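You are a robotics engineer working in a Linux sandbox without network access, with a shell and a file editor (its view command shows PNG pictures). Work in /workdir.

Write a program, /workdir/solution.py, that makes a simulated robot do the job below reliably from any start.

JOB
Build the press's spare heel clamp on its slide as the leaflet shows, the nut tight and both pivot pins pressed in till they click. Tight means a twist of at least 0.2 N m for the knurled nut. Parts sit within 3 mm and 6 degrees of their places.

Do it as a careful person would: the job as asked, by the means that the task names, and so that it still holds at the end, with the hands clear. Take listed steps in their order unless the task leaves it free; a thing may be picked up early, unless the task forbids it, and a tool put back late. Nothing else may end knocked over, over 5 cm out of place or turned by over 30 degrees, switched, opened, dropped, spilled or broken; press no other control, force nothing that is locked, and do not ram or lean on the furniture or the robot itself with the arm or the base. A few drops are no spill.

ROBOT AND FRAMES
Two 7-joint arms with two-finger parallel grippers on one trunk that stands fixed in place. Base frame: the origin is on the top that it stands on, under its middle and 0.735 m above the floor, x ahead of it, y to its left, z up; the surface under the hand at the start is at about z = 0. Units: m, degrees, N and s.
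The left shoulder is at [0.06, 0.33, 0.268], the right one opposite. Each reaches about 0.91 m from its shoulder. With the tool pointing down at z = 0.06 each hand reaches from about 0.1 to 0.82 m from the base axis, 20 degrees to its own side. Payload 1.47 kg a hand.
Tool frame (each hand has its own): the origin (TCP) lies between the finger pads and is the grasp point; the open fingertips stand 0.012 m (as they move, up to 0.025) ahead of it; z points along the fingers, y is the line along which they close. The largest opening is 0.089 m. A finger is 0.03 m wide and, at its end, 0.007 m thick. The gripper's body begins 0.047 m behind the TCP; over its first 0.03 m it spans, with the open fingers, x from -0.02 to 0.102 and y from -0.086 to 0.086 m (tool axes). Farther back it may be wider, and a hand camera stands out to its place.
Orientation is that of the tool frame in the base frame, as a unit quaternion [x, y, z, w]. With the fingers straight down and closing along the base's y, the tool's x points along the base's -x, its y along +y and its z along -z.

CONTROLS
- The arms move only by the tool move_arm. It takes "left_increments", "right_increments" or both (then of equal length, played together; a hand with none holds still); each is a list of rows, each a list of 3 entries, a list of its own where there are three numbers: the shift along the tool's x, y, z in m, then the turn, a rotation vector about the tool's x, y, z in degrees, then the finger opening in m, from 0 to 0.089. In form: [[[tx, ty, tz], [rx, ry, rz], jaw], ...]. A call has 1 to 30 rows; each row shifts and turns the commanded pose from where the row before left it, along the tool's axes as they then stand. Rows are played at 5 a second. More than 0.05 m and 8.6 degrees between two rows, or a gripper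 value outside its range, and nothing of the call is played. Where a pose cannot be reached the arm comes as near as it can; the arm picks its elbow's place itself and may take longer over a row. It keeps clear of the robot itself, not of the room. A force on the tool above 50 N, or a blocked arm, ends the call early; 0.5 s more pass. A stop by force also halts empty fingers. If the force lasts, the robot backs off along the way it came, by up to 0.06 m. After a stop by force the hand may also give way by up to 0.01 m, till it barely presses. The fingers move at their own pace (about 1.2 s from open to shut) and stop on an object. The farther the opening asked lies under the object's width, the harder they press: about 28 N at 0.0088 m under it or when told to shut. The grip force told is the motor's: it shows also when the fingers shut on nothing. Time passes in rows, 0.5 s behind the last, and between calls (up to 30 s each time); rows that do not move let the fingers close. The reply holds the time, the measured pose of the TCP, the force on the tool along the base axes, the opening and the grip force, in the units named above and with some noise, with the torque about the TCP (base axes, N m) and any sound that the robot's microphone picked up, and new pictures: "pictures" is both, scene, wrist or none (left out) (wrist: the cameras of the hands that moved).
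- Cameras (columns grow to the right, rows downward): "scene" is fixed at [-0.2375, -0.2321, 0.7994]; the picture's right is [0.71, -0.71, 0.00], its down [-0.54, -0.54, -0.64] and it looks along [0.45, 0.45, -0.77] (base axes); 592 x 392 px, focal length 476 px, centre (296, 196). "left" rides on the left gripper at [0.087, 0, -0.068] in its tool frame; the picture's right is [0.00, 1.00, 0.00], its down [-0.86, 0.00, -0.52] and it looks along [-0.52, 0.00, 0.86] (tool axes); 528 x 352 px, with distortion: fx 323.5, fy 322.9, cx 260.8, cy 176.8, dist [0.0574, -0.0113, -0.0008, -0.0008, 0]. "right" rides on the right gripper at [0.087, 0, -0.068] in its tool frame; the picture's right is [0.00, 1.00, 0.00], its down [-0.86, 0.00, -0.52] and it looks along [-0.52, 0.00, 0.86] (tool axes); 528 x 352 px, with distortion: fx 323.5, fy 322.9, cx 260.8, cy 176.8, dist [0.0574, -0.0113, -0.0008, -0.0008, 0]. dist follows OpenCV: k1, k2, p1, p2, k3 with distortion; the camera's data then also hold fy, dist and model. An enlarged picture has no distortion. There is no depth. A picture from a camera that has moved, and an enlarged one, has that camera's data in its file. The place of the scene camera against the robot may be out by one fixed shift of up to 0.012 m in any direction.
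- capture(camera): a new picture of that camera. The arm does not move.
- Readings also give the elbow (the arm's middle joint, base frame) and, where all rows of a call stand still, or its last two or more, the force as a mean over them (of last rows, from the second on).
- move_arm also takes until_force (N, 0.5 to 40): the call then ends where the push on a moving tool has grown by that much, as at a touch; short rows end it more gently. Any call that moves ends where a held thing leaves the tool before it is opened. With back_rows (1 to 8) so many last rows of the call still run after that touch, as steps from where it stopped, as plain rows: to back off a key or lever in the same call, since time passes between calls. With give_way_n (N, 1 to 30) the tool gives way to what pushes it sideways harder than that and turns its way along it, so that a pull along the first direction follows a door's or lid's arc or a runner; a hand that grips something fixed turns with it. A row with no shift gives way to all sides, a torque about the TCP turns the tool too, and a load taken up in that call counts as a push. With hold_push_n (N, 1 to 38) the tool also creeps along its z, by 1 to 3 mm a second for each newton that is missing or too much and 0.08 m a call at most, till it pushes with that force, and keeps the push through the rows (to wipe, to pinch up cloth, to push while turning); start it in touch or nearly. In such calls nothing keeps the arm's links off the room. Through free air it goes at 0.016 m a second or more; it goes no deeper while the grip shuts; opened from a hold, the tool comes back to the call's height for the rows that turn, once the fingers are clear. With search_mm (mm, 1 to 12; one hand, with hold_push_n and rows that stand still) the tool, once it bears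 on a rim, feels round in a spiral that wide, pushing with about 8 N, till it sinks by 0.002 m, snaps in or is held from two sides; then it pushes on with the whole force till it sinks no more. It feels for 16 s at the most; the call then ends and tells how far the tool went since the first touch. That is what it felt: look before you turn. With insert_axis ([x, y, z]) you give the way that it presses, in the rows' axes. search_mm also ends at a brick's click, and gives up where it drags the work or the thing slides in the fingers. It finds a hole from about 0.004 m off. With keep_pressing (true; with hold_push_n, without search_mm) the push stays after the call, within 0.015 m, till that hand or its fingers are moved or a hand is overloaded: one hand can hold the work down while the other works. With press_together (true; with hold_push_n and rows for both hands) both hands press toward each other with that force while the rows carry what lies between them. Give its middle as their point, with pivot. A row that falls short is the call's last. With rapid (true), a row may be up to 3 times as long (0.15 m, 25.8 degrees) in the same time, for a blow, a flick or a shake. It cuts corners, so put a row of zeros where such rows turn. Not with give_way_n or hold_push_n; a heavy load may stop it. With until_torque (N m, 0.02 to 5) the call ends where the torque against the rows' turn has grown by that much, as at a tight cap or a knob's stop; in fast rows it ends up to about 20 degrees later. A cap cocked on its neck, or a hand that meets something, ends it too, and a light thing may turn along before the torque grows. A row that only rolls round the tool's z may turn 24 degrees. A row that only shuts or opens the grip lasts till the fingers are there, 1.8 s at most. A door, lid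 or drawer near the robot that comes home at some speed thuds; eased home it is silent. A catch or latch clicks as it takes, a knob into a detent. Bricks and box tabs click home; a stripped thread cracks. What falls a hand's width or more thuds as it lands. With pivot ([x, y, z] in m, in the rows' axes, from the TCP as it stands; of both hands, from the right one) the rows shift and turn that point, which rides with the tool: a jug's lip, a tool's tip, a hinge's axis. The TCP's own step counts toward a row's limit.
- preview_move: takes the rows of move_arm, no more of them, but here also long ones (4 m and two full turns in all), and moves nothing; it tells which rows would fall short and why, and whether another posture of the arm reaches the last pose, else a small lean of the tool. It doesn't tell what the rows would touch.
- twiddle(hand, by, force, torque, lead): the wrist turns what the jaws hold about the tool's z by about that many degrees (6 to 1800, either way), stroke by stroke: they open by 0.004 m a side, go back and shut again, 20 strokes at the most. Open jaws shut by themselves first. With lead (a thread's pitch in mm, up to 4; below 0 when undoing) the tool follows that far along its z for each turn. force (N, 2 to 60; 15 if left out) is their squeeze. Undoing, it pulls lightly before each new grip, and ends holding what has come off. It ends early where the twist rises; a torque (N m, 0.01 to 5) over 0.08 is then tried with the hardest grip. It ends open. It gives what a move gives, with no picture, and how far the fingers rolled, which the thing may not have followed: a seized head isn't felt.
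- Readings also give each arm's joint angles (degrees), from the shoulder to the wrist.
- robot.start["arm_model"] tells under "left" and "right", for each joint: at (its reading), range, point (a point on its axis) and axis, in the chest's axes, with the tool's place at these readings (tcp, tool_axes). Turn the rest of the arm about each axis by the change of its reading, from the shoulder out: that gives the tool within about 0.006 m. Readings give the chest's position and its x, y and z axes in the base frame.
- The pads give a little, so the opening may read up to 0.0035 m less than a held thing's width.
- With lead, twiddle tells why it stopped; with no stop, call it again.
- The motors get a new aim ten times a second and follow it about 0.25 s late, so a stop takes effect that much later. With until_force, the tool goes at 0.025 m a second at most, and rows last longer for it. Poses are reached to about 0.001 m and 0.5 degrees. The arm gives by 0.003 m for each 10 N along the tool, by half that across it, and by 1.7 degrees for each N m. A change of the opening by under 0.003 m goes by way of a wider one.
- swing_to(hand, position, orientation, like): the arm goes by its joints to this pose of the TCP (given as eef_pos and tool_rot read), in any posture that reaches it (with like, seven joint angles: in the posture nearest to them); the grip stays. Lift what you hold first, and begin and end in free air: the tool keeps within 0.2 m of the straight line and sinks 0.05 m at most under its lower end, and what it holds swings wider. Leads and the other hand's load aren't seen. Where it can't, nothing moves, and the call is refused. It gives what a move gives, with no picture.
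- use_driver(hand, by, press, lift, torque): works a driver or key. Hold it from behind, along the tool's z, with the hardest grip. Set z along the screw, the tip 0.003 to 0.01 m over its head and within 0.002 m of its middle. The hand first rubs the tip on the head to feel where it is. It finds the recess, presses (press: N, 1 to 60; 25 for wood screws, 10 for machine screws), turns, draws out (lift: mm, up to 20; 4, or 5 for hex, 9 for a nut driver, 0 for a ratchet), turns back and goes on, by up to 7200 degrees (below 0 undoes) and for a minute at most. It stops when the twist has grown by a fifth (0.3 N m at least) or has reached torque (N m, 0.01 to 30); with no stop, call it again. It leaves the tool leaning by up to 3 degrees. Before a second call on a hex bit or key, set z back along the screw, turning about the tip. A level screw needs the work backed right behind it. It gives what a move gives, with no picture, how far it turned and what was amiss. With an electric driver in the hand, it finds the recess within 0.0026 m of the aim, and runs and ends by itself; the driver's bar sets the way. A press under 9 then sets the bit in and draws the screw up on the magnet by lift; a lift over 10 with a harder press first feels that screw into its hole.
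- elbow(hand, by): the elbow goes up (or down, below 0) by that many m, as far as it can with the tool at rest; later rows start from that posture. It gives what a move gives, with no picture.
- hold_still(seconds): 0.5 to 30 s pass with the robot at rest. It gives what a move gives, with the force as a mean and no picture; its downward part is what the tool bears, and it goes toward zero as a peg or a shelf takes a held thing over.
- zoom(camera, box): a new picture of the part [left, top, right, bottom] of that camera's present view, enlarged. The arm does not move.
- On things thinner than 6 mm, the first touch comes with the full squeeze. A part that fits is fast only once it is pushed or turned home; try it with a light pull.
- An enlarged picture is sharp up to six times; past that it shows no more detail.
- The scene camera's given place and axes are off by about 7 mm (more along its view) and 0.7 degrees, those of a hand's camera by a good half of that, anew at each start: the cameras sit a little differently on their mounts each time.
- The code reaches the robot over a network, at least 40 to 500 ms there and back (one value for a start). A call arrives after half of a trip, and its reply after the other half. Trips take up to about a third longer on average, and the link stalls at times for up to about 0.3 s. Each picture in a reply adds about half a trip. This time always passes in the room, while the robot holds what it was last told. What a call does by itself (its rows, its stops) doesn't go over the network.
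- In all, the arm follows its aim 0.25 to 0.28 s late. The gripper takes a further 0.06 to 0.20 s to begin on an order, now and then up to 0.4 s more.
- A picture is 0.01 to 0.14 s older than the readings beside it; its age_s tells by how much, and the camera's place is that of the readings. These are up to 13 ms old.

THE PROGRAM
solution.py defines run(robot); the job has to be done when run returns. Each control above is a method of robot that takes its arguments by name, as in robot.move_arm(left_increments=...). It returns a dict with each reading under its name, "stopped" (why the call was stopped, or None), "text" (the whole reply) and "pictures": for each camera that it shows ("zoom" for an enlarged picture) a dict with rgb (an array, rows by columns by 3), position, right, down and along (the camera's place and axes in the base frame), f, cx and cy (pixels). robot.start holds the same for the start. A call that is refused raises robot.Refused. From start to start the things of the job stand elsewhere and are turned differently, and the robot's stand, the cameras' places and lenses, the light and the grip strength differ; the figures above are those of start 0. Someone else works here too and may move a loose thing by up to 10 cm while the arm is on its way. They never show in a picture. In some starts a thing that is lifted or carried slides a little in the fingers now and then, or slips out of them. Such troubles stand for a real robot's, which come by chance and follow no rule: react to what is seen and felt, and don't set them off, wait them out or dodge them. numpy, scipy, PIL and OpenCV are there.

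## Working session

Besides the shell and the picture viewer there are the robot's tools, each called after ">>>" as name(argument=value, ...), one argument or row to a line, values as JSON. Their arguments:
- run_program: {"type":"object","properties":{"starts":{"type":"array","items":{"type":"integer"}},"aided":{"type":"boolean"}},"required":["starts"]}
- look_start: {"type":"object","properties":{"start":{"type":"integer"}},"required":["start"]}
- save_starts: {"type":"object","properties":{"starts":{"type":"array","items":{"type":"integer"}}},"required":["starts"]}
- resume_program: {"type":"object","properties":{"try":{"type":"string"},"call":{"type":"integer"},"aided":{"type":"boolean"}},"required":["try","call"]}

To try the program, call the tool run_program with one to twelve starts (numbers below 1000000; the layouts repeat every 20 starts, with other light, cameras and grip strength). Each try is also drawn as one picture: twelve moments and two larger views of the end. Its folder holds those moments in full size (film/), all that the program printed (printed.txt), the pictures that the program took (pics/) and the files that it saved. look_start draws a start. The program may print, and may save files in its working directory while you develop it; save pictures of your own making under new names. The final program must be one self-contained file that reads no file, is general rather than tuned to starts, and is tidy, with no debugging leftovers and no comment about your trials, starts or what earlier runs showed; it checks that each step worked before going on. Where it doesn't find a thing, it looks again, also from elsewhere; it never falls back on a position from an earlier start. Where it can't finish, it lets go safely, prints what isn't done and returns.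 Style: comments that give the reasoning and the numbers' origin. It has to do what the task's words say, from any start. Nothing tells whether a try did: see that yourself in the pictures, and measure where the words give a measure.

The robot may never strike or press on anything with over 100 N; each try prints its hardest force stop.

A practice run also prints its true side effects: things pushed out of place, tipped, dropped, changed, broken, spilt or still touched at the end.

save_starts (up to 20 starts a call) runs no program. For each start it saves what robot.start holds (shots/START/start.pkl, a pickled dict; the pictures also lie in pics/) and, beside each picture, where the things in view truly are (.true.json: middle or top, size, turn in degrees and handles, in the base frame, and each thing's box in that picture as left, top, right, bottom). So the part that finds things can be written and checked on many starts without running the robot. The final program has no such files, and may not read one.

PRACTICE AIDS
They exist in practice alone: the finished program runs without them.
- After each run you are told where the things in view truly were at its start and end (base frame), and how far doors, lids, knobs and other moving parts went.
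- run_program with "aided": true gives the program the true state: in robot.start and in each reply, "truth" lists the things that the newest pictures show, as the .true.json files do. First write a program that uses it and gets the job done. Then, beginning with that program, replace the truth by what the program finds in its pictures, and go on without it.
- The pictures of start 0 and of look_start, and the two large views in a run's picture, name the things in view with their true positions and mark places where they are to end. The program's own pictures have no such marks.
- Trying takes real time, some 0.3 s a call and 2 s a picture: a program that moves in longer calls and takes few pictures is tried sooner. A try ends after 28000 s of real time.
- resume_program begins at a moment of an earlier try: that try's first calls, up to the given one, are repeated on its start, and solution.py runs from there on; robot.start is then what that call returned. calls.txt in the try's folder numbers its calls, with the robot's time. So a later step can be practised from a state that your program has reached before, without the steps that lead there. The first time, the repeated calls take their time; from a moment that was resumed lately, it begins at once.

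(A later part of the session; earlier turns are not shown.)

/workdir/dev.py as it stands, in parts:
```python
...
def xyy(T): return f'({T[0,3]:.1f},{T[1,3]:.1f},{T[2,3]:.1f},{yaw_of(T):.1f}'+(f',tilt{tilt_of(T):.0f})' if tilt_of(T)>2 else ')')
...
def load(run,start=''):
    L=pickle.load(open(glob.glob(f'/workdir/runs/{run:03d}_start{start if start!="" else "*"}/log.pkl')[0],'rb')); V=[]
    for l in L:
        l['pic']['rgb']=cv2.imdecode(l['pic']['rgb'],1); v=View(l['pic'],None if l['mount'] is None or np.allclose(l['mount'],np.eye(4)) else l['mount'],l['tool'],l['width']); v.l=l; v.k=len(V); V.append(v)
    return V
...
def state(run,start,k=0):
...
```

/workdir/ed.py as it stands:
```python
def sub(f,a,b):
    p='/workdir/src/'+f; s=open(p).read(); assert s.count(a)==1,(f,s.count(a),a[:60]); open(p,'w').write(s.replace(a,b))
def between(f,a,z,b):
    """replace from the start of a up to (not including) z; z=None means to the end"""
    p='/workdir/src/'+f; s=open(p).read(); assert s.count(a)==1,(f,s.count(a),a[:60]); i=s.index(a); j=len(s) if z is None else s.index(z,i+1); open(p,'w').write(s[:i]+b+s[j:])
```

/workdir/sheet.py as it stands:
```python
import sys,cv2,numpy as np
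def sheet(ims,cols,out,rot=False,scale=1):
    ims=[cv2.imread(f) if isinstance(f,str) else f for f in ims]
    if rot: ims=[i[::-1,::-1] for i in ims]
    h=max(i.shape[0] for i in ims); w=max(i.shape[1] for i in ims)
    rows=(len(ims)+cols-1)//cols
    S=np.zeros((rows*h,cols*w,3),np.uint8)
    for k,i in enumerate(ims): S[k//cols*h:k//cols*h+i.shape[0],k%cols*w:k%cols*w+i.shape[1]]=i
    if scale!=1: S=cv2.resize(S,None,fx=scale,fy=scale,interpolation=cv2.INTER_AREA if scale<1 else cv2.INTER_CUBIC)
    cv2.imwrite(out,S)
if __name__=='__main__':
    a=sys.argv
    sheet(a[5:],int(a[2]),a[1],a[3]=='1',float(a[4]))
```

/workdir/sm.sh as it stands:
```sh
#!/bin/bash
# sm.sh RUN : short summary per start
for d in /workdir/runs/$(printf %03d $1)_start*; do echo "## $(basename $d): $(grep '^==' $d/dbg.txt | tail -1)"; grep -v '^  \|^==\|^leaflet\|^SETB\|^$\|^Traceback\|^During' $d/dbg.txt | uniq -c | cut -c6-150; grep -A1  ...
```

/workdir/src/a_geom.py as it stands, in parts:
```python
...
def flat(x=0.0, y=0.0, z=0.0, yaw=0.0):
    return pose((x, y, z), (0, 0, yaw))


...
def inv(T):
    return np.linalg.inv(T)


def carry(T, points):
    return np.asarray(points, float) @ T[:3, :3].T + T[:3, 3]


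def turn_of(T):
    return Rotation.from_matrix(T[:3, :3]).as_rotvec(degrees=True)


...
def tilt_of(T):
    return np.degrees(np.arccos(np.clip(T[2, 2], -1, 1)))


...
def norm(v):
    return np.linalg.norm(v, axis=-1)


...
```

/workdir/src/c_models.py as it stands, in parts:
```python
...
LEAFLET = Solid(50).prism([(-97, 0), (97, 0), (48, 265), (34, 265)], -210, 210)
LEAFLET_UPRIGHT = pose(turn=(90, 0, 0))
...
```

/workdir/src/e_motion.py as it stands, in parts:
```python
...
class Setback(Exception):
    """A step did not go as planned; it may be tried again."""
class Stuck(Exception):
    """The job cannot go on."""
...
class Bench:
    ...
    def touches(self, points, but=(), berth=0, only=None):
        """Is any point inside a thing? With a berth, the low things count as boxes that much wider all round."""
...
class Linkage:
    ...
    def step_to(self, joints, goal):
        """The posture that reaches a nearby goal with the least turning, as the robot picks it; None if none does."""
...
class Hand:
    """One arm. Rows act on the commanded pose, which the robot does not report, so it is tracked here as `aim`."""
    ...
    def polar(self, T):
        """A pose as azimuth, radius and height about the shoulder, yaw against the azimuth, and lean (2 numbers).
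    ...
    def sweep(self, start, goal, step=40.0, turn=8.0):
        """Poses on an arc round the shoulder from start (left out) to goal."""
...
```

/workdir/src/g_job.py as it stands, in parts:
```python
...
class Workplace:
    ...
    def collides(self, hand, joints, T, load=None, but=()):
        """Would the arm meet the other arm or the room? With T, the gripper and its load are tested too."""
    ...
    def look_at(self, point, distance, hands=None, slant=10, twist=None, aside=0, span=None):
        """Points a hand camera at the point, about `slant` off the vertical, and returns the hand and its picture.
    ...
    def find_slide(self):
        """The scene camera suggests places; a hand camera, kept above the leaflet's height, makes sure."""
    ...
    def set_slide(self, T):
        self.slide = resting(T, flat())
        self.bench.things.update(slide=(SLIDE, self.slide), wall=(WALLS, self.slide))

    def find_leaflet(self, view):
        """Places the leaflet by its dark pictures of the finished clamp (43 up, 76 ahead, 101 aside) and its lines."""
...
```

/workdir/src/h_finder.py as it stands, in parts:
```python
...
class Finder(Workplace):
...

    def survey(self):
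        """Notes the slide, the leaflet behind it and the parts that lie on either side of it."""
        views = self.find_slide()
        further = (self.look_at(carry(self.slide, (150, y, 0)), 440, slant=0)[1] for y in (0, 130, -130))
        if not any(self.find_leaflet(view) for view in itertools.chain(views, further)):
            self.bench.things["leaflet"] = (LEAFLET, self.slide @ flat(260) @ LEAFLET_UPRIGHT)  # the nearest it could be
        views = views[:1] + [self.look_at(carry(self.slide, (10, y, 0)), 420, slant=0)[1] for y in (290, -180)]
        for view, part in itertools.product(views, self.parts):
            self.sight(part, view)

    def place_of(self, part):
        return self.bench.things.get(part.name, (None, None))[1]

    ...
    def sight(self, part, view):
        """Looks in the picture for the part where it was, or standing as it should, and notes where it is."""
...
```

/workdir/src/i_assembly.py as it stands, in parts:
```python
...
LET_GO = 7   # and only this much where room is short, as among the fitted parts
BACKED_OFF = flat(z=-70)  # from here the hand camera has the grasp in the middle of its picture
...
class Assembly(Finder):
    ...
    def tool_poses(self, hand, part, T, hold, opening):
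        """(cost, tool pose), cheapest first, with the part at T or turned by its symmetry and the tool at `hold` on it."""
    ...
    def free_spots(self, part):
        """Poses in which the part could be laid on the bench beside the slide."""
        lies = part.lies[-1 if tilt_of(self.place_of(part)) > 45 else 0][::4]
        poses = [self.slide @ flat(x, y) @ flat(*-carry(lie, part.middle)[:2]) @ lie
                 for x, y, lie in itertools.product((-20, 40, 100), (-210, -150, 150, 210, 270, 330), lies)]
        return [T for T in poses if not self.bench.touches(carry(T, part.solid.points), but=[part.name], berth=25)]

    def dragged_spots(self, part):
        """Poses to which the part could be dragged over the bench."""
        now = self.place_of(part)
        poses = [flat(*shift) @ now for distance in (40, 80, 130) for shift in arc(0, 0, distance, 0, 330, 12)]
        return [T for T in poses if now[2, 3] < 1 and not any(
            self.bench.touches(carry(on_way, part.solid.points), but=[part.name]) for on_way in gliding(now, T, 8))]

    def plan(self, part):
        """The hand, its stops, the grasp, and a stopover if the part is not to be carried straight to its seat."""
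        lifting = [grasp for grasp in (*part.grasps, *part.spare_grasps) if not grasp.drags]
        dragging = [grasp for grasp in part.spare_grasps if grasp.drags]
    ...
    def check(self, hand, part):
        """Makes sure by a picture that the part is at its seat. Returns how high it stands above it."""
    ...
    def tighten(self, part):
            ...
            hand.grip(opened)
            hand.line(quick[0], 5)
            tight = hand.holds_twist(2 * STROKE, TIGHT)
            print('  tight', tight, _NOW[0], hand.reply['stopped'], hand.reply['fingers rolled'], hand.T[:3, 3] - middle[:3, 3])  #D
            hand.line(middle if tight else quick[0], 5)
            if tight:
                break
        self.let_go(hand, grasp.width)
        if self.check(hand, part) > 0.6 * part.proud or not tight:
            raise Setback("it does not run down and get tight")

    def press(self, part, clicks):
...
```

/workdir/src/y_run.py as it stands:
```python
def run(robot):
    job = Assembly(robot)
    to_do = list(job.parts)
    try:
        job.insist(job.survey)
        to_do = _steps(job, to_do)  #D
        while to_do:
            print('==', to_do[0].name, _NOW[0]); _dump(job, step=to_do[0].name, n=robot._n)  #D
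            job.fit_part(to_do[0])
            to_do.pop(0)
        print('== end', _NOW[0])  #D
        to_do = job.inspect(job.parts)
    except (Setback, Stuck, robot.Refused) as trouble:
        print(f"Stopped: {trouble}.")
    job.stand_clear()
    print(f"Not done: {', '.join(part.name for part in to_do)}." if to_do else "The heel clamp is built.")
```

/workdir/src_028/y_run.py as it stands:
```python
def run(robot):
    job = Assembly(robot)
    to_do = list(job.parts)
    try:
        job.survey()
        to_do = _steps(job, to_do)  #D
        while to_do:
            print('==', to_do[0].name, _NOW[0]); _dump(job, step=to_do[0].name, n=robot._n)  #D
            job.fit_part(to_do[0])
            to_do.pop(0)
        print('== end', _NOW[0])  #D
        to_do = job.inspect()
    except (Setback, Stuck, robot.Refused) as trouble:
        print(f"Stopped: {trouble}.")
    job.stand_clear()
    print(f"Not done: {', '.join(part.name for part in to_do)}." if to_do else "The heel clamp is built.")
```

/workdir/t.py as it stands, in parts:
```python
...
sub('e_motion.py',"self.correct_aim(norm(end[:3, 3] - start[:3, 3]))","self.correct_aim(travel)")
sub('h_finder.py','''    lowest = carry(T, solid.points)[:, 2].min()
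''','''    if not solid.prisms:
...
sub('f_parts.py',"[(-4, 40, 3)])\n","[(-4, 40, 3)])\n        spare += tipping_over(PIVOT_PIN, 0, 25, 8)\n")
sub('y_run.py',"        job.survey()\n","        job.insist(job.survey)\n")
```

```bash
cd /workdir && python3 - <<'E'
from ed import *
sub('y_run.py','job.insist(job.survey)','job.survey()')
between('h_finder.py','    def survey(self):','    def place_of','''    def survey(self, retries=2):
        """Notes the slide, the leaflet behind it and the parts that lie on either side of it."""
        try:
            views = self.find_slide()
            further = (self.look_at(carry(self.slide, (150, y, 0)), 440, slant=0)[1] for y in (0, 130, -130))
            if not any(self.find_leaflet(view) for view in itertools.chain(views, further)):
                self.bench.things["leaflet"] = (LEAFLET, self.slide @ flat(260) @ LEAFLET_UPRIGHT)  # at its nearest
            views = views[:1] + [self.look_at(carry(self.slide, (10, y, 0)), 420, slant=0)[1] for y in (290, -180)]
        except (Setback, self.robot.Refused):
            if not retries:
                raise
            return self.survey(retries - 1)
        for view, part in itertools.product(views, self.parts):
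            self.sight(part, view)

''')
sub('i_assembly.py','''        if self.check(hand, part) > 0.6 * part.proud or not tight:
            raise Setback("it does not run down and get tight")
''','''        if not tight:
            raise Stuck("the nut is still loose after twice the turns that it needs")
        if self.check(hand, part) > 0.6 * part.proud:
            raise Setback("it has got tight without running down")
''')
between('i_assembly.py','''        lies = part.lies[-1 if tilt_of''','    def dragged_spots','''        now = self.place_of(part)
        lies = part.lies[-1 if tilt_of(now) > 45 else 0][::4]
        poses = [self.slide @ flat(x, y) @ flat(*-carry(lie, part.middle)[:2]) @ lie
                 for x, y, lie in itertools.product((-20, 40, 100), (-210, -150, 150, 210, 270, 330), lies)]
        return [T for T in poses if not self.bench.touches(carry(T, part.solid.points), but=[part.name], berth=25)
                and (norm(T[:3, 3] - now[:3, 3]) > 15 or norm(turn_of(inv(now) @ T)) > 20)]

''')
E
./build.sh dev "ONLY=['height ring','last pin','heel band','red arm','green arm',\"red arm's pivot pin\",\"green arm's pivot pin\"]; DROP={'last pin':[(.2,.8)],\"red arm's pivot pin\":[(.1,.4)],\"green arm's pivot pin\":[(.5,.95)]}"; python3 lint.py; nproc; free -g
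```

```text
long lines [(352, 126), (432, 126), (443, 128), (525, 126), (871, 134), (1037, 129), (1064, 129), (1078, 128), (1168, 131), (1265, 197), (1278, 165), (1377, 153), (1479, 151), (1499, 194), (1621, 132), (1726, 130), (1728, 153), (1733, 328), (1739, 247), (1754, 256), (1755, 154), (1756, 152), (1766, 227), (1767, 134), (1770, 207)] lines 1779
2
               total        used        free      shared  buff/cache   available
Mem:               3           0           3           0           0           3
Swap:              0           0           0
```

>>> run_program(
  starts=[20,23,24,28],
)

```text
start 20: the program ran to its end; ended at 772 s after 440 calls; force stops 0; side effects: none; picture: runs/030_start20/film.png
truly, at the start (base frame, m): height ring middle [0.233, -0.069, 0.006], turned 167.0 degrees; last pin middle [0.103, -0.1, 0.038], turned -165.0 degrees; heel band middle [0.219, 0.454, 0.018], turned -105.0 degrees; clamp arm middle [0.28, 0.231, 0.014], turned -98.0 degrees; clamp arm middle [0.273, 0.337, 0.014], turned -88.0 degrees; tie bar middle [0.315, -0.106, 0.005], turned -86.0 degrees; knurled nut middle [0.265, -0.141, 0.009], turned -143.0 degrees; pivot pin middle [0.089, -0.049, 0.024], turned -165.0 degrees; pivot pin middle [0.116, -0.15, 0.024], turned -165.0 degrees; heel clamp leaflet middle [0.537, 0.017, 0.133], turned -105.0 degrees; cedar heel block middle [0.292, -0.256, 0.025], turned 4.0 degrees
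truly, at the end (base frame, m): height ring middle [0.22, 0.086, 0.024], turned 168.0 degrees; last pin middle [0.22, 0.085, 0.04], turned 34.0 degrees; heel band middle [0.243, 0.085, 0.036], turned -90.0 degrees; clamp arm middle [0.258, 0.148, 0.032], turned -90.0 degrees; clamp arm middle [0.258, 0.023, 0.032], turned -90.0 degrees; tie bar middle [0.315, -0.106, 0.005], turned -86.0 degrees; knurled nut middle [0.265, -0.141, 0.009], turned -143.0 degrees; pivot pin middle [0.24, 0.153, 0.026], turned -100.0 degrees; pivot pin middle [0.24, 0.017, 0.026], turned -137.0 degrees; shoe tree leaflet middle [0.519, -0.47, 0.133], turned -90.0 degrees; cedar toe block middle [0.299, -0.549, 0.026], turned -168.0 degrees; cedar side wing middle [0.194, -0.571, 0.024], turned -43.0 degrees; brass tube middle [0.214, -0.39, 0.018], turned 180.0 degrees; tube rest middle [0.195, -0.39, 0.009], turned -90.0 degrees; brass tube middle [0.174, -0.39, 0.018], turned 180.0 degrees; cedar heel block middle [0.292, -0.256, 0.025], turned 4.0 degrees

start 23: the program ran to its end; ended at 429 s after 216 calls; force stops 0; side effects: none; picture: runs/030_start23/film.png
truly, at the start (base frame, m): height ring middle [0.23, -0.014, 0.006], turned -144.0 degrees; last pin middle [0.128, 0.004, 0.038], turned -155.0 degrees; heel band middle [0.321, 0.497, 0.018], turned -71.0 degrees; clamp arm middle [0.244, 0.323, 0.014], turned -92.0 degrees; clamp arm middle [0.272, 0.392, 0.014], turned -92.0 degrees; tie bar middle [0.356, -0.073, 0.005], turned -94.0 degrees; knurled nut middle [0.285, -0.112, 0.009], turned 166.0 degrees; pivot pin middle [0.106, 0.051, 0.024], turned -155.0 degrees; pivot pin middle [0.15, -0.043, 0.024], turned -155.0 degrees; heel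 clamp leaflet middle [0.513, 0.16, 0.133], turned -89.0 degrees; cedar heel block middle [0.292, -0.206, 0.025], turned 4.0 degrees; pin block middle [0.128, 0.004, 0.014], turned -65.0 degrees
truly, at the end (base frame, m): height ring middle [0.22, 0.136, 0.024], turned -140.0 degrees; last pin middle [0.22, 0.135, 0.04], turned -147.0 degrees; heel band middle [0.242, 0.135, 0.036], turned -90.0 degrees; clamp arm middle [0.259, 0.197, 0.032], turned -90.0 degrees; clamp arm middle [0.259, 0.073, 0.032], turned -90.0 degrees; tie bar middle [0.356, -0.073, 0.005], turned -94.0 degrees; knurled nut middle [0.285, -0.112, 0.009], turned 166.0 degrees; pivot pin middle [0.105, 0.051, 0.024], turned -155.0 degrees; pivot pin middle [0.236, 0.026, 0.02], turned -1.0 degrees; heel clamp leaflet middle [0.513, 0.16, 0.133], turned -89.0 degrees; shoe tree leaflet middle [0.519, -0.42, 0.133], turned -90.0 degrees; cedar toe block middle [0.299, -0.499, 0.026], turned -168.0 degrees; cedar side wing middle [0.194, -0.521, 0.024], turned -43.0 degrees; brass tube middle [0.214, -0.34, 0.018], turned 180.0 degrees; tube rest middle [0.195, -0.34, 0.009], turned -90.0 degrees; brass tube middle [0.174, -0.34, 0.018], turned 180.0 degrees

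start 24: the program ran to its end; ended at 519 s after 280 calls; force stops 0; side effects: wc pivot l on the floor; picture: runs/030_start24/film.png
truly, at the start (base frame, m): height ring middle [0.374, -0.276, 0.006], turned -153.0 degrees; last pin middle [0.28, -0.356, 0.038], turned -135.0 degrees; heel band middle [0.157, 0.157, 0.018], turned -21.0 degrees; clamp arm middle [0.242, 0.018, 0.014], turned -53.0 degrees; clamp arm middle [0.104, -0.104, 0.014], turned -42.0 degrees; tie bar middle [0.501, -0.137, 0.005], turned -22.0 degrees; knurled nut middle [0.456, -0.343, 0.009], turned -121.0 degrees; pivot pin middle [0.243, -0.32, 0.024], turned -135.0 degrees; pivot pin middle [0.317, -0.393, 0.024], turned -135.0 degrees; heel clamp leaflet middle [0.582, 0.012, 0.133], turned -49.0 degrees; pin block middle [0.28, -0.356, 0.014], turned -45.0 degrees; cedar heel block middle [0.564, -0.363, 0.025], turned 49.0 degrees; brass tube middle [0.576, -0.541, 0.018], turned -135.0 degrees; brass tube middle [0.604, -0.513, 0.018], turned -135.0 degrees; tube rest middle [0.591, -0.527, 0.009], turned -45.0 degrees
truly, at the end (base frame, m): height ring middle [0.272, -0.174, 0.024], turned -147.0 degrees; last pin middle [0.272, -0.174, 0.04], turned -109.0 degrees; heel band middle [0.289, -0.157, 0.036], turned -45.0 degrees; clamp arm middle [0.255, -0.102, 0.032], turned -45.0 degrees; clamp arm middle [0.344, -0.191, 0.032], turned -45.0 degrees; tie bar middle [0.501, -0.137, 0.005], turned -22.0 degrees; knurled nut middle [0.456, -0.343, 0.009], turned -121.0 degrees; pivot pin middle [0.19, -0.199, -0.726], turned -65.0 degrees; pivot pin middle [0.316, -0.395, 0.024], turned -132.0 degrees; heel clamp leaflet middle [0.582, 0.012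, 0.133], turned -49.0 degrees

start 28: the program ran to its end; ended at 977 s after 464 calls; force stops 0; side effects: none; picture: runs/030_start28/film.png
truly, at the start (base frame, m): height ring middle [0.279, -0.502, 0.006], turned 178.0 degrees; last pin middle [0.134, -0.566, 0.038], turned -160.0 degrees; heel band middle [0.17, -0.015, 0.018], turned -97.0 degrees; clamp arm middle [0.291, -0.218, 0.014], turned -104.0 degrees; clamp arm middle [0.173, -0.112, 0.014], turned -81.0 degrees; tie bar middle [0.368, -0.537, 0.005], turned -105.0 degrees; knurled nut middle [0.294, -0.603, 0.009], turned -159.0 degrees; pivot pin middle [0.117, -0.517, 0.024], turned -160.0 degrees; pivot pin middle [0.152, -0.615, 0.024], turned -160.0 degrees; brass tube middle [0.174, -0.84, 0.018], turned 180.0 degrees; brass tube middle [0.214, -0.84, 0.018], turned 180.0 degrees; pin block middle [0.134, -0.566, 0.014], turned -70.0 degrees; tube rest middle [0.195, -0.84, 0.009], turned -90.0 degrees; cedar heel block middle [0.292, -0.706, 0.025], turned 4.0 degrees; heel clamp leaflet middle [0.529, -0.313, 0.133], turned -87.0 degrees; cedar side wing middle [0.194, -1.021, 0.024], turned -43.0 degrees
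truly, at the end (base frame, m): height ring middle [0.22, -0.366, 0.024], turned -121.0 degrees; last pin middle [0.22, -0.365, 0.04], turned -138.0 degrees; heel band middle [0.243, -0.365, 0.036], turned -90.0 degrees; clamp arm middle [0.258, -0.303, 0.032], turned -90.0 degrees; clamp arm middle [0.259, -0.427, 0.032], turned -90.0 degrees; tie bar middle [0.368, -0.537, 0.005], turned -105.0 degrees; knurled nut middle [0.294, -0.603, 0.009], turned -159.0 degrees; pivot pin middle [0.261, -0.096, 0.009], turned -42.0 degrees; pivot pin middle [0.152, -0.615, 0.024], turned -161.0 degrees; brass tube middle [0.174, -0.84, 0.018], turned 180.0 degrees; pin block middle [0.135, -0.566, 0.014], turned -71.0 degrees; tube rest middle [0.195, -0.84, 0.009], turned -90.0 degrees; brass tube middle [0.214, -0.84, 0.018], turned 180.0 degrees; cedar heel block middle [0.292, -0.706, 0.025], turned 4.0 degrees
```

```bash
cd /workdir && ./sm.sh 30; for s in 23 28; do echo "#### $s"; grep -v "sight\|  cal " runs/030_start$s/dbg.txt | awk '/== red arm.s pivot/{f=1} f' | cut -c1-200 | head -70; done
```

```text
## 030_start20: == end 757.4
 1 last pin: dropped on purpose
 2 last pin: it lay awkwardly and had to be moved first
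 1 red arm's pivot pin: it is not where it was
 1 red arm's pivot pin: dropped on purpose
 2 red arm's pivot pin: it lay awkwardly and had to be moved first
 1 green arm's pivot pin: dropped on purpose
 1 The heel clamp is built.
## 030_start23: == red arm's pivot pin 208.3
 1 last pin: dropped on purpose
 1 red arm's pivot pin: dropped on purpose
 8 red arm's pivot pin: neither hand can get hold of it
 1 Stopped: the red arm's pivot pin could not be fitted.
 1 Not done: red arm's pivot pin, green arm's pivot pin.
## 030_start24: == red arm's pivot pin 339.1
 1 last pin: dropped on purpose
 1 last pin: it lay awkwardly and had to be moved first
 1 red arm's pivot pin: dropped on purpose
 1 Stopped: the red arm's pivot pin was not found.
 1 Not done: red arm's pivot pin, green arm's pivot pin.
## 030_start28: == red arm's pivot pin 293.0
 1 last pin: dropped on purpose
 1 heel band: the fingers met something on the way to it
 1 red arm's pivot pin: dropped on purpose
 8 red arm's pivot pin: it lay awkwardly and had to be moved first
 1 Stopped: the red arm's pivot pin could not be fitted.
 1 Not done: red arm's pivot pin, green arm's pivot pin.
#### 23
== red arm's pivot pin 208.3
  STATE 6
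  check 28 red arm 0.98 (0.2,0.0,-0.1,-0.0)
  choose left 1.07 1.07 True [array([-77., 378.,  54., -26.,   0.,   0.]), array([-35., 221.,  56., -70.,   0.,   0.])]
  grip 228.2 17.6 27.8 miss [0.3 0.1 0.6] [-0.3  0.1  0.3]
  DROP 0.16
red arm's pivot pin: dropped on purpose
SETBACK 234.9 [163.8  -3.3 119. ]
  check 32 red arm 0.95 (-0.5,-0.0,-0.1,0.1)
  STATE 7
  stopover (260.3,-15.5,24.0,-0.1) False
  STATE 8
  stopover (320.7,404.4,24.0,-0.1) False
  STATE 9
  stopover (320.7,464.4,24.0,-0.1) False
  STATE 10
  stopover (320.6,344.4,24.0,-0.1) False
  STATE 11
  stopover (260.7,464.5,24.0,-0.1) False
  STATE 12
  stopover (320.6,284.4,24.0,-0.1) False
  STATE 13
  stopover (200.3,-15.5,24.0,-0.1) False
  STATE 14
  stopover (260.7,404.5,24.0,-0.1) False
  STATE 15
  stopover (260.6,284.5,24.0,-0.1) False
  STATE 16
  stopover (260.6,344.5,24.0,-0.1) False
  STATE 17
  stopover (200.7,464.5,24.0,-0.1) False
  STATE 18
  stopover (200.7,404.5,24.0,-0.1) False
  STATE 19
red arm's pivot pin: neither hand can get hold of it
SETBACK 243.3 [105.6  50.5  28. ]
  check 35 red arm 0.96 (-0.4,-0.2,-0.1,0.1)
  STATE 20
  stopover (260.3,-15.5,24.0,-0.1) False
  STATE 21
  stopover (320.7,404.4,24.0,-0.1) False
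  STATE 22
  stopover (320.7,464.4,24.0,-0.1) False
  STATE 23
  stopover (320.6,344.4,24.0,-0.1) False
  STATE 24
  stopover (260.7,464.5,24.0,-0.1) False
  STATE 25
  stopover (320.6,284.4,24.0,-0.1) False
  STATE 26
  stopover (200.3,-15.5,24.0,-0.1) False
  STATE 27
  stopover (260.7,404.5,24.0,-0.1) False
  STATE 28
  stopover (260.6,284.5,24.0,-0.1) False
  STATE 29
  stopover (260.6,344.5,24.0,-0.1) False
  STATE 30
  stopover (200.7,464.5,24.0,-0.1) False
  STATE 31
  stopover (200.7,404.5,24.0,-0.1) False
  STATE 32
red arm's pivot pin: neither hand can get hold of it
SETBACK 268.9 [105.9  50.2  28. ]
  check 38 red arm 0.96 (-0.2,-0.0,-0.1,0.1)
  STATE 33
  stopover (260.3,-15.5,24.0,-0.1) False
  STATE 34
  stopover (320.7,404.4,24.0,-0.1) False
  STATE 35
#### 28
== red arm's pivot pin 293.0
  STATE 7
  check 33 red arm 0.98 (-0.3,-0.5,-0.1,-0.1)
  choose right 5.17 5.13 True [array([-73., 200.,  56.,   2.,  -0.,  10.]), array([ 11., 185.,  58.,  49.,  -8.,   7.])]
  grip 319.3 17.3 27.7 miss [ 0.3 -0.2  0.2] [ 0.3 -0.5  1.8]
  DROP 0.25
red arm's pivot pin: dropped on purpose
SETBACK 327.7 [ 149.2 -466.7  118. ]
  cands 35 [(0.83, '(151.1,-614.9,24.0,-6.9)'), (0.54, '(144.3,-616.0,16.0,63.2,tilt180)'), (0.48, '(106.7,-465.4,9.0,136.6,tilt90)')]
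  examine 36 red arm's pivot pin 0.82 (106.7,-465.4,9.0,136.6,tilt90) (116.9,-464.9,8.5,6.2,tilt90)
  STATE 8
  check 39 red arm 0.98 (-0.8,-0.6,-0.1,-0.1)
  STATE 9
  stopover (317.6,-38.3,9.0,48.0,tilt90) False
  choose right 5.32 5.32 False [array([-59., 156.,  31.,  63., -18.,   9.]), array([ 49., 413.,  31.,  -1.,   0.,  20.])]
  grip 393.5 7.8 28.0 miss [1.3 0.3 0. ] [ 0.4 -0.3 -0.1]
red arm's pivot pin: it lay awkwardly and had to be moved first
SETBACK 422.4 [350.7  -0.7  95.1]
  cands 41 [(0.55, '(318.2,-39.2,9.0,48.1,tilt90)'), (0.5, '(321.6,-36.9,24.0,6.6)'), (0.49, '(313.1,-44.6,16.0,82.0,tilt180)')]
  examine 42 red arm's pivot pin 0.81 (318.2,-39.2,9.0,48.1,tilt90) (318.5,-38.5,9.2,68.1,tilt89)
  STATE 10
  check 45 red arm 0.97 (-0.6,-0.6,-0.1,-0.2)
  STATE 11
  stopover (257.6,-98.3,9.0,48.0,tilt90) False
  choose right 0.67 0.67 True [array([ 48., 406.,  28.,  -1.,   0.,   1.]), array([ 49., 321.,  28.,  -1.,   0.,  -0.])]
  grip 467.9 7.3 27.8 miss [0.5 0.7 0.3] [-0.1 -0.4 -0.5]
red arm's pivot pin: it lay awkwardly and had to be moved first
SETBACK 486.6 [269.3 -85.4  96.6]
  cands 47 [(0.56, '(257.6,-97.6,9.0,47.0,tilt90)'), (0.52, '(259.3,-97.7,24.0,-3.5)'), (0.5, '(247.1,-109.8,9.0,-132.5,tilt90)')]
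  examine 48 red arm's pivot pin 0.84 (257.6,-97.6,9.0,47.0,tilt90) (258.3,-97.1,8.8,29.7,tilt90)
  STATE 12
  check 51 red arm 0.99 (-0.6,-0.7,-0.1,-0.2)
  STATE 13
  stopover (317.6,-38.3,9.0,48.0,tilt90) False
  choose right 0.68 0.68 True [array([ 49., 322.,  28.,  -2.,   0.,   0.]), array([ 49., 405.,  28.,  -1.,   0.,  -0.])]
  grip 533.4 7.6 28.1 miss [ 0.  -0.6 -0.9] [ 0.1 -0.5 -0.6]
red arm's pivot pin: it lay awkwardly and had to be moved first
SETBACK 551.6 [329.  -27.4  98. ]
  cands 53 [(0.54, '(314.3,-42.8,16.0,36.2,tilt180)'), (0.53, '(446.7,-241.8,9.0,-88.6,tilt90)'), (0.53, '(319.5,-40.0,24.0,1.4)')]
  examine 54 red arm's pivot pin 0.82 (314.3,-42.8,16.0,36.2,tilt180) (318.4,-39.5,9.1,46.8,tilt89)
  STATE 14
  check 57 red arm 0.97 (-0.4,-0.9,-0.1,-0.2)
  STATE 15
  stopover (257.6,-98.3,9.0,48.0,tilt90) False
  choose right 0.67 0.67 True [array([ 48., 405.,  27.,  -0.,   0.,   1.]), array([ 49., 321.,  28.,  -1.,   0.,  -0.])]
  grip 597.8 7.4 27.9 miss [-0.2 -0.1  0.6] [0.7 0.7 0.7]
red arm's pivot pin: it lay awkwardly and had to be moved first
SETBACK 616.3 [268.7 -85.9  96.6]
  cands 59 [(0.53, '(259.0,-97.9,24.0,0.1)'), (0.48, '(246.9,-110.0,9.0,-132.9,tilt90)'), (0.46, '(252.5,-104.2,16.0,49.0,tilt180)')]
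  examine 60 red arm's pivot pin 0.52 (259.0,-97.9,24.0,0.1) (247.9,-108.9,9.6,-147.5,tilt93)
  STATE 16
  cands 62 [(0.72, '(149.5,-617.4,24.0,-1.2)'), (0.51, '(138.3,-626.9,16.0,-35.0,tilt180)'), (0.51, '(131.8,-632.8,9.0,-138.8,tilt90)')]
  examine 63 red arm's pivot pin 0.93 (131.8,-632.8,9.0,-138.8,tilt90) (152.4,-615.0,28.1,-157.3)
  STATE 17
  cands 65 [(0.5, '(260.5,-101.8,9.0,34.3,tilt90)'), (0.47, '(247.5,-95.6,9.0,121.5,tilt90)'), (0.43, '(191.9,-349.3,27.0,-37.6,tilt90)')]
  examine 66 red arm's pivot pin 0.79 (260.5,-101.8,9.0,34.3,tilt90) (258.1,-97.4,8.9,30.3,tilt90)
  STATE 18
  check 69 red arm 0.99 (-0.5,-0.5,-0.1,-0.2)
  STATE 19
  stopover (317.6,-38.3,9.0,48.0,tilt90) False
  choose right 0.67 0.67 True [array([ 49., 322.,  28.,  -2.,   0.,   0.]), array([ 49., 405.,  28.,  -1.,   0.,  -0.])]
  grip 703.2 7.7 28.1 miss [ 0.5 -0.2 -0.1] [ 0.2 -0.1  0.2]
red arm's pivot pin: it lay awkwardly and had to be moved first
SETBACK 721.6 [327.5 -26.2  98.2]
  cands 71 [(0.57, '(312.5,-41.8,16.0,-28.7,tilt180)'), (0.49, '(305.7,-51.0,9.0,-132.4,tilt90)'), (0.49, '(317.9,-38.9,24.0,-0.9)')]
  examine 72 red arm's pivot pin 0.81 (312.5,-41.8,16.0,-28.7,tilt180) (316.8,-38.5,9.3,68.7,tilt89)
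  STATE 20
  check 75 red arm 0.98 (-0.7,-0.4,-0.1,-0.2)
  STATE 21
  stopover (257.6,-98.3,9.0,48.0,tilt90) False
```

```bash
cd /workdir && cat why.py; python3 why.py 30 23:7 28:11 28:13
```

```text
from dev import *
Hand.reaches=lambda s,g:True
Workplace.take_turn=Workplace.raise_elbow=lambda s,h:None
def why(run,s,k=None,n=3):
    S=pickle.load(open(f'runs/{run:03d}_start{s}/states.pkl','rb'))
    if k is None: k=next(i for i,x in enumerate(S) if len(x)==4)
    name=[x['step'] for x in S[:k+1] if 'step' in x][-1]
    w,d=state(run,s,k); part=next(p for p in w.parts if p.name==name); w.set_slide(w.slide)
    w.bench.things[name]=(part.solid,settled(part.solid,w.place_of(part)))
    print('##',s,k,name,xyy(w.place_of(part)),round(tilt_of(w.place_of(part))),'slide frame',xyy(inv(w.slide)@w.place_of(part)),[(h.side,h.parked,h.polar(h.aim).round()[:4],h.joints.round()) for h in w.hands])
    for h in w.hands:
        rows=[]
        for i,g in enumerate([*part.grasps,*part.spare_grasps]):
            a=w.tool_poses(h,part,w.place_of(part),g.tool,g.width+LET_GO); b=w.tool_poses(h,part,flat(z=g.short)@w.seat_of(part),g.tool,g.width+LET_GO) if g in part.grasps else []
            rows.append((i,a,b,g))
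        print(h.side,'picks',[i for i,a,b,g in rows if a],'puts',[i for i,a,b,g in rows if b])
        ch=cheapest_first((x[0]+y[0]+g.cost,i,x[1],y[1]) for i,a,b,g in rows for x in a[:4] for y in b[:3])
        for c,i,pick,put in ch[:n]:
            q,T,res=h.joints,h.aim,[]
            for above,below in ((pick@BACKED_OFF,pick),(w.hover(part,put),put)):
                way,q=w.route(h,q,T,above,False)
                if way is None: res.append('no route'); break
                res.append('ok' if w.follow(h,q,h.sweep(above,below),False,gripper=False) is not None else 'no descent'); T=above
            print('  ',round(c,1),i,h.polar(pick).round(),h.polar(put).round(),res)
    t0=time.time()
    try: w.plan(part)
    except Setback as e: print('  ',e)
    print('  time',round(time.time()-t0,1))
    return w,part
if __name__=='__main__':
    for s in sys.argv[2:]: why(int(sys.argv[1]),*map(int,s.split(':')),n=2)
## 23 7 red arm's pivot pin (105.6,50.5,28.0,127.8) 0 slide frame (-114.7,-84.1,28.0,127.8) [('left', False, array([ -39.,  271.,  217., -101.]), array([ 78., -48., -53., 148.,  -6.,  73., -98.])), ('right', True, array([-29., 410., 331.,  37.]), array([ -4., -15., -22., 114.,  -5.,  79., -32.]))]
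left picks [] puts [0, 1, 2, 3, 4, 5]
right picks [] puts [0, 1, 2, 3, 4, 5]
  stopover (260.3,-15.5,24.0,-0.1) False
  stopover (320.7,404.4,24.0,-0.1) False
  stopover (320.7,464.4,24.0,-0.1) False
  stopover (320.6,344.4,24.0,-0.1) False
  stopover (260.7,464.5,24.0,-0.1) False
  stopover (320.6,284.4,24.0,-0.1) False
  stopover (200.3,-15.5,24.0,-0.1) False
  stopover (260.7,404.5,24.0,-0.1) False
  stopover (260.6,284.5,24.0,-0.1) False
  stopover (260.6,344.5,24.0,-0.1) False
  stopover (200.7,464.5,24.0,-0.1) False
  stopover (200.7,404.5,24.0,-0.1) False
   neither hand can get hold of it
  time 18.9
## 28 11 red arm's pivot pin (318.5,-38.5,9.0,47.5,tilt89) 89 slide frame (98.2,326.8,9.0,47.5,tilt89) [('left', True, array([  13.,  411.,  330., -100.]), array([  2., -14., -14., 114.,  -3.,  79., -97.])), ('right', False, array([-21., 200., 216., 121.]), array([ -30.,  -36.,  -12.,  151.,   13.,   88., -141.]))]
left picks [6, 7, 8, 9, 10, 11, 12, 13, 14, 15, 16, 17, 18, 19, 20, 21, 22, 23, 24, 25, 26, 27, 28, 29, 30, 31, 32, 33, 34, 35, 36, 37, 38, 39, 40, 41, 42, 43, 44, 45, 47, 49, 51] puts [1, 2, 3, 4, 5]
right picks [5, 6, 7, 8, 9, 10, 16, 17, 18, 19, 20, 26, 27, 28, 29, 30, 36, 37, 38, 39, 40, 46, 47, 48, 49, 50, 51] puts [0, 1, 2, 3, 4, 5]
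   12.1 5 [ 48. 371.  26.  -1.  -1. -59.] [ 15. 191.  60.  60. -26.  15.] ['no route']
   14.3 5 [ 48. 371.  26.  -1.  -1. -59.] [ 11. 200.  60.   4.  -2.  30.] ['no route']
  stopover (257.6,-98.3,9.0,48.0,tilt90) False
  choose right 0.67 0.67 True [array([ 48., 406.,  28.,  -1.,   0.,   1.]), array([ 49., 321.,  28.,  -1.,   0.,  -0.])]
  time 4.9
## 28 13 red arm's pivot pin (258.3,-97.1,9.0,47.6,tilt90) 90 slide frame (38.1,268.2,9.0,47.6,tilt90) [('left', True, array([  13.,  411.,  330., -100.]), array([  2., -14., -14., 114.,  -3.,  79., -97.])), ('right', False, array([-21., 201., 216., 121.]), array([ -21.,  -37.,  -20.,  151.,   10.,   87., -137.]))]
left picks [6, 7, 8, 9, 10, 11, 12, 13, 14, 15, 16, 17, 18, 19, 20, 21, 22, 23, 24, 25, 26, 27, 28, 29, 31, 32, 33, 35, 36, 37, 38, 39, 40, 41, 42, 43, 44, 45, 46, 47, 48, 49, 50, 51] puts [1, 2, 3, 4, 5]
right picks [5, 6, 7, 8, 9, 10, 16, 17, 18, 19, 20, 26, 27, 28, 29, 30, 36, 37, 38, 39, 40, 46, 47, 48, 49, 50, 51] puts [0, 1, 2, 3, 4, 5]
   12.1 5 [ 50. 287.  26.  -2.  -2. -60.] [ 15. 191.  60.  60. -26.  15.] ['no route']
   14.3 5 [ 50. 287.  26.  -2.  -2. -60.] [ 11. 200.  60.   4.  -2.  30.] ['no route']
  stopover (317.6,-38.3,9.0,48.0,tilt90) False
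  choose right 0.68 0.68 True [array([ 49., 322.,  28.,  -2.,   0.,   0.]), array([ 49., 405.,  28.,  -1.,   0.,  -0.])]
  time 4.5
```

```bash
cd /workdir && python3 - <<'E'
from dev import *
for k in (6,7):
    w,s=state(30,23,k)
    print({n:xyy(T) for n,(S,T) in w.bench.things.items()})
E
grep "sight.*pivot" runs/030_start23/dbg.txt | head -20; grep -A3 "== .*pivot" runs/028_start3/dbg.txt; grep "sight.*pivot" runs/028_start3/dbg.txt
```

```text
{'trunk': '(0.0,0.0,0.0,0.0)', 'left base': '(60.0,330.0,0.0,0.0)', 'right base': '(60.0,-330.0,0.0,0.0)', 'wall': '(220.4,134.5,0.0,-0.1)', 'slide': '(220.4,134.5,0.0,-0.1)', 'leaflet': '(501.8,161.3,1.2,0.4,tilt92)', 'pin block': '(128.0,3.1,0.0,115.1)', 'knurled nut': '(280.3,-107.5,0.0,10.8)', "red arm's pivot pin": '(145.1,-37.8,28.0,122.5)', "green arm's pivot pin": '(100.4,57.8,28.0,126.3)', 'tie bar': '(353.3,-68.5,0.0,85.6)', 'height ring': '(221.1,135.1,18.0,-0.4)', 'last pin': '(220.0,134.5,30.0,-0.2)', 'heel band': '(290.5,134.9,18.0,-0.1)', 'red arm': '(240.4,202.3,17.9,-0.1)', 'green arm': '(241.1,66.8,17.9,-0.4)'}
{'trunk': '(0.0,0.0,0.0,0.0)', 'left base': '(60.0,330.0,0.0,0.0)', 'right base': '(60.0,-330.0,0.0,0.0)', 'wall': '(220.4,134.5,0.0,-0.1)', 'slide': '(220.4,134.5,0.0,-0.1)', 'leaflet': '(501.8,161.3,1.2,0.4,tilt92)', 'pin block': '(127.6,3.3,0.0,114.9)', 'knurled nut': '(280.3,-107.5,0.0,10.8)', "green arm's pivot pin": '(100.4,57.8,28.0,126.3)', 'tie bar': '(353.3,-68.5,0.0,85.6)', 'height ring': '(221.1,135.1,18.0,-0.4)', 'last pin': '(220.0,134.5,30.0,-0.2)', 'heel band': '(290.5,134.9,18.0,-0.1)', 'red arm': '(240.0,202.4,17.9,0.0)', 'green arm': '(241.1,66.8,17.9,-0.4)', "red arm's pivot pin": '(105.6,50.5,28.0,127.8)'}
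  sight 0 red arm's pivot pin 0.86 (146.4,-43.3,28.0,117.8)
  sight 0 green arm's pivot pin 0.86 (103.0,51.2,28.0,117.1)
  sight 2 red arm's pivot pin 0.95 (145.1,-37.8,28.0,122.5)
  sight 2 green arm's pivot pin 0.87 (100.4,57.8,28.0,126.3)
  sight 29 red arm's pivot pin 0.9 (150.1,-43.9,28.0,124.6)
  sight 30 red arm's pivot pin 0.84 (105.6,50.5,28.0,127.8)
  sight 33 red arm's pivot pin 0.92 (105.9,50.2,28.0,113.5)
  sight 36 red arm's pivot pin 0.92 (106.0,50.3,28.0,112.1)
  sight 39 red arm's pivot pin 0.93 (106.0,50.3,28.0,111.2)
  sight 42 red arm's pivot pin 0.93 (105.7,50.4,28.0,110.0)
  sight 45 red arm's pivot pin 0.93 (105.8,50.4,28.0,110.4)
  sight 48 red arm's pivot pin 0.94 (105.9,50.5,28.0,114.4)
  sight 51 red arm's pivot pin 0.94 (106.1,50.5,28.0,109.4)
== red arm's pivot pin 411.8
  STATE 6
  choose left 1.7 1.7 True [array([-81., 286.,  54., 118.,   0.,   0.]), array([-35., 220.,  56., -70.,   0.,   0.])]
  sight 29 red arm's pivot pin 0.94 (106.0,50.6,28.0,109.0)
--
== green arm's pivot pin 456.1
  STATE 7
  choose left 0.76 0.76 True [array([-77., 387.,  54.,  -6.,   0.,   0.]), array([-56., 319.,  56., -19.,   0.,   0.])]
  sight 33 green arm's pivot pin 0.9 (150.2,-43.7,28.0,115.6)
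  sight 0 red arm's pivot pin 0.88 (104.9,52.6,28.0,116.3)
  sight 0 green arm's pivot pin 0.88 (149.2,-41.8,28.0,115.4)
  sight 2 red arm's pivot pin 0.8 (106.4,47.6,28.0,111.9)
  sight 2 green arm's pivot pin 0.88 (150.3,-46.4,28.0,112.3)
  sight 29 red arm's pivot pin 0.94 (106.0,50.6,28.0,109.0)
  sight 33 green arm's pivot pin 0.9 (150.2,-43.7,28.0,115.6)
```

```bash
cd /workdir && cat > why3.py <<'E'
from dev import *
Hand.reaches=lambda s,g:True
def trace_route(w,h,q,start,goal,load=None):
    for height in (115,170,250,330):
        a,b=(flat(z=max(0,height-T[2,3]))@T for T in (start,goal)); qq=q; msg='ok'
        for leg,(p0,p1) in enumerate(((start,a),(a,b),(b,goal))):
            P=h.sweep(p0,p1,25,14)
            for k,T in enumerate(P):
                q2=h.linkage.step_to(qq,T)
                if q2 is None: msg=f'leg{leg} {k}/{len(P)} unreachable {qq.round()} {h.polar(T).round()}'; break
                qq=q2
                if w.collides(h,qq,T if leg==1 else None,load):
                    names=[n for n in w.bench.things if not w.collides(h,qq,T if leg==1 else None,load,but=[n])]
                    msg=f'leg{leg} {k}/{len(P)} collides {names or "other arm/multi"} {qq.round()} {h.polar(T).round()}'; break
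            if msg!='ok': break
        print('   ',height,msg)
if __name__=='__main__':
    run=int(sys.argv[1]); s,k=map(int,sys.argv[2].split(':')); side=sys.argv[3]; gi=int(sys.argv[4])
    S=pickle.load(open(f'runs/{run:03d}_start{s}/states.pkl','rb')); name=[x['step'] for x in S[:k+1] if 'step' in x][-1]
    w,d=state(run,s,k); part=next(p for p in w.parts if p.name==name); w.set_slide(w.slide); h=w.hands[side=='right']; g=[*part.grasps,*part.spare_grasps][gi]
    for c,pick in w.tool_poses(h,part,w.place_of(part),g.tool,g.width+LET_GO)[:2]:
        print(round(c,1),h.polar(pick).round()); trace_route(w,h,h.joints,h.aim,pick@BACKED_OFF)
E
python3 why3.py 30 28:11 right 5; python3 why3.py 30 28:13 right 5; python3 -c "
from dev import *
w,s=state(30,28,11); print(w.hands[1].linkage.limits)"; grep "choose\|== \|awkw\|stopover" runs/030_start20/dbg.txt | cut -c1-170;  grep "choose\|== \|awkw\|stopover" runs/030_start28/dbg.txt | cut -c1-170 | head -12
```

```text
1.3 [ 48. 371.  26.  -1.  -1. -59.]
    115 leg1 10/17 unreachable [-15. -76.  34. 181.  63.  60. -96.] [ 24. 272. 151.  42.   9. -33.]
    170 leg1 11/16 unreachable [ -24. -101.   46.  181.   79.   83.  -88.] [ 31. 283. 182.  29.   6. -40.]
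    250 leg1 14/16 unreachable [  -9. -112.   44.  181.   82.   78.  -60.] [ 44. 304. 250.   7.   1. -55.]
    330 leg2 1/11 unreachable [  -5. -116.   41.  178.   85.   76.  -46.] [ 49. 311. 281.  -1.  -1. -59.]
1.3 [ 50. 287.  26.  -2.  -2. -60.]
    115 leg1 7/15 collides ['trunk'] [ -50. -112.   38.  181.   66.  110. -113.] [ 17. 215. 162.  55.  11. -24.]
    170 leg1 9/15 unreachable [ -43. -115.   29.  181.   61.  107. -101.] [ 26. 218. 185.  39.   7. -34.]
    250 leg1 11/15 unreachable [ -16. -115.   14.  179.   45.   90.  -70.] [ 36. 221. 250.  22.   3. -44.]
    330 leg1 13/15 unreachable [ -26. -114.    7.  170.   52.   96.  -62.] [ 46. 225. 330.   6.  -1. -55.]
[[-175.  175.]
 [-116.  118.]
 [-175.  175.]
 [  -3.  181.]
 [-175.  175.]
 [ -95.  178.]
 [-175.  175.]]
== height ring 24.3
  choose left 0.87 0.87 True [array([-66., 432.,  27.,   3.,   0.,   0.]), array([-57., 298.,  45.,  -3.,   0.,   0.])]
  choose left 0.86 0.86 True [array([-66., 432.,  27.,   3.,   0.,   0.]), array([-57., 292.,  45.,  -3.,   0.,   0.])]
== last pin 75.2
  choose right 1.21 1.21 True [array([ 79., 238.,  67.,  -5.,   0.,   0.]), array([ 69., 445.,  69.,  -9.,   0.,   0.])]
  choose right 0.71 0.71 True [array([ 79., 238.,  67.,  -5.,   0.,   0.]), array([ 69., 444.,  69.,  -9.,   0.,   0.])]
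  stopover (190.9,-59.5,13.9,144.2,tilt90) False
  choose left 1.13 1.13 True [array([-68., 421.,  28.,  91.,  -5.,  -0.]), array([-71., 416.,  28.,  35.,  -0.,   0.])]
last pin: it lay awkwardly and had to be moved first
  stopover (312.6,406.2,13.9,-119.8,tilt90) False
  choose left 0.88 0.88 True [array([-70., 424.,  27.,  34.,  -3.,   4.]), array([ 19., 275.,  28.,  41.,   0.,   0.])]
last pin: it lay awkwardly and had to be moved first
  choose left 14.58 14.58 False [array([  20.,  278.,   25., -141.,  -41.,   50.]), array([-57., 305.,  60.,  -3.,   1.,  30.])]
== heel band 291.6
  choose left 1.9 1.9 True [array([  38.,  221.,   43., -113.,    0.,    0.]), array([-49., 302.,  61., -11.,   0.,   0.])]
== red arm 323.9
  choose left 1.32 1.32 True [array([-22., 254.,  27.,  10.,   0.,   0.]), array([-41., 275.,  45.,  37.,   0.,   0.])]
== green arm 345.7
  choose left 2.42 2.42 True [array([  1., 219.,  27.,   5.,   0.,   0.]), array([-56., 375.,  45.,  60.,   0.,   0.])]
== red arm's pivot pin 371.4
  choose left 3.41 3.41 True [array([-85., 377.,  54.,  37.,   0.,   0.]), array([-45., 251.,  56., -45.,   0.,   0.])]
  choose right 4.33 4.33 True [array([ 85., 277.,  56.,  18.,   3., -10.]), array([ 70., 512.,  58.,  21.,   4.,  -9.])]
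  stopover (314.0,416.6,9.0,-23.8,tilt90) False
  choose left 14.83 6.14 True [array([-78., 410.,  46.,  76., -29.,   7.]), array([ 15., 291.,  27., 141.,  37.,  47.])]
red arm's pivot pin: it lay awkwardly and had to be moved first
  stopover (315.2,352.0,9.0,48.2,tilt90) False
  choose left 1.07 1.07 True [array([ 16., 282.,  28., -39.,  -0.,  -0.]), array([  7., 268.,  28.,  41.,  -0.,   0.])]
red arm's pivot pin: it lay awkwardly and had to be moved first
  choose left 12.52 12.52 False [array([  1., 242.,  26.,  47.,  43., -41.]), array([-47., 264.,  60., -42.,  20.,  22.])]
  choose left 0.37 0.37 True [array([-45., 251.,  70.,  15.,   0.,   0.])]
== green arm's pivot pin 642.9
  choose right 4.08 3.37 True [array([ 72., 195.,  56., 126.,   8.,   6.]), array([ 62., 388.,  58.,  28.,   5.,  -9.])]
  choose right 0.8 0.8 True [array([ 64., 356.,  68.,   4.,   0.,   0.]), array([ 63., 390.,  56.,  27.,   0.,   0.])]
  choose right 0.4 0.4 True [array([ 63., 390.,  70.,  27.,   0.,   0.])]
== end 757.4
== height ring 25.0
  choose right 2.56 2.56 True [array([-38., 284.,  29., -33.,   5.,   8.]), array([-13., 170.,  47.,  -2.,   0.,  10.])]
  choose right 2.69 2.69 True [array([-38., 284.,  29., -33.,   5.,   8.]), array([-12., 168.,  47.,  -3.,   0.,  10.])]
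== last pin 86.3
  choose right 1.55 1.55 True [array([-72., 251.,  69.,   1.,  -0.,  10.]), array([-12., 166.,  71.,  -3.,   0.,  10.])]
  choose right 1.57 1.57 True [array([-54., 190.,  65.,   6.,  -1.,  10.]), array([-12., 166.,  71.,  -3.,   0.,  10.])]
== heel band 175.8
  choose right 2.63 2.48 True [array([ 67., 325.,  45., -14.,   2.,  10.]), array([-14., 207.,  63.,  74., -10.,   3.])]
  choose right 2.7 2.48 True [array([ 58., 381.,  45.,  30.,   5.,  -9.]), array([-11., 208.,  63., 101.,  10.,   2.])]
== red arm 235.5
  choose right 2.57 2.57 True [array([ 25., 270.,  27., -43.,   0.,   0.]), array([  8., 213.,  45., -12.,   0.,   0.])]
== green arm 263.8
```

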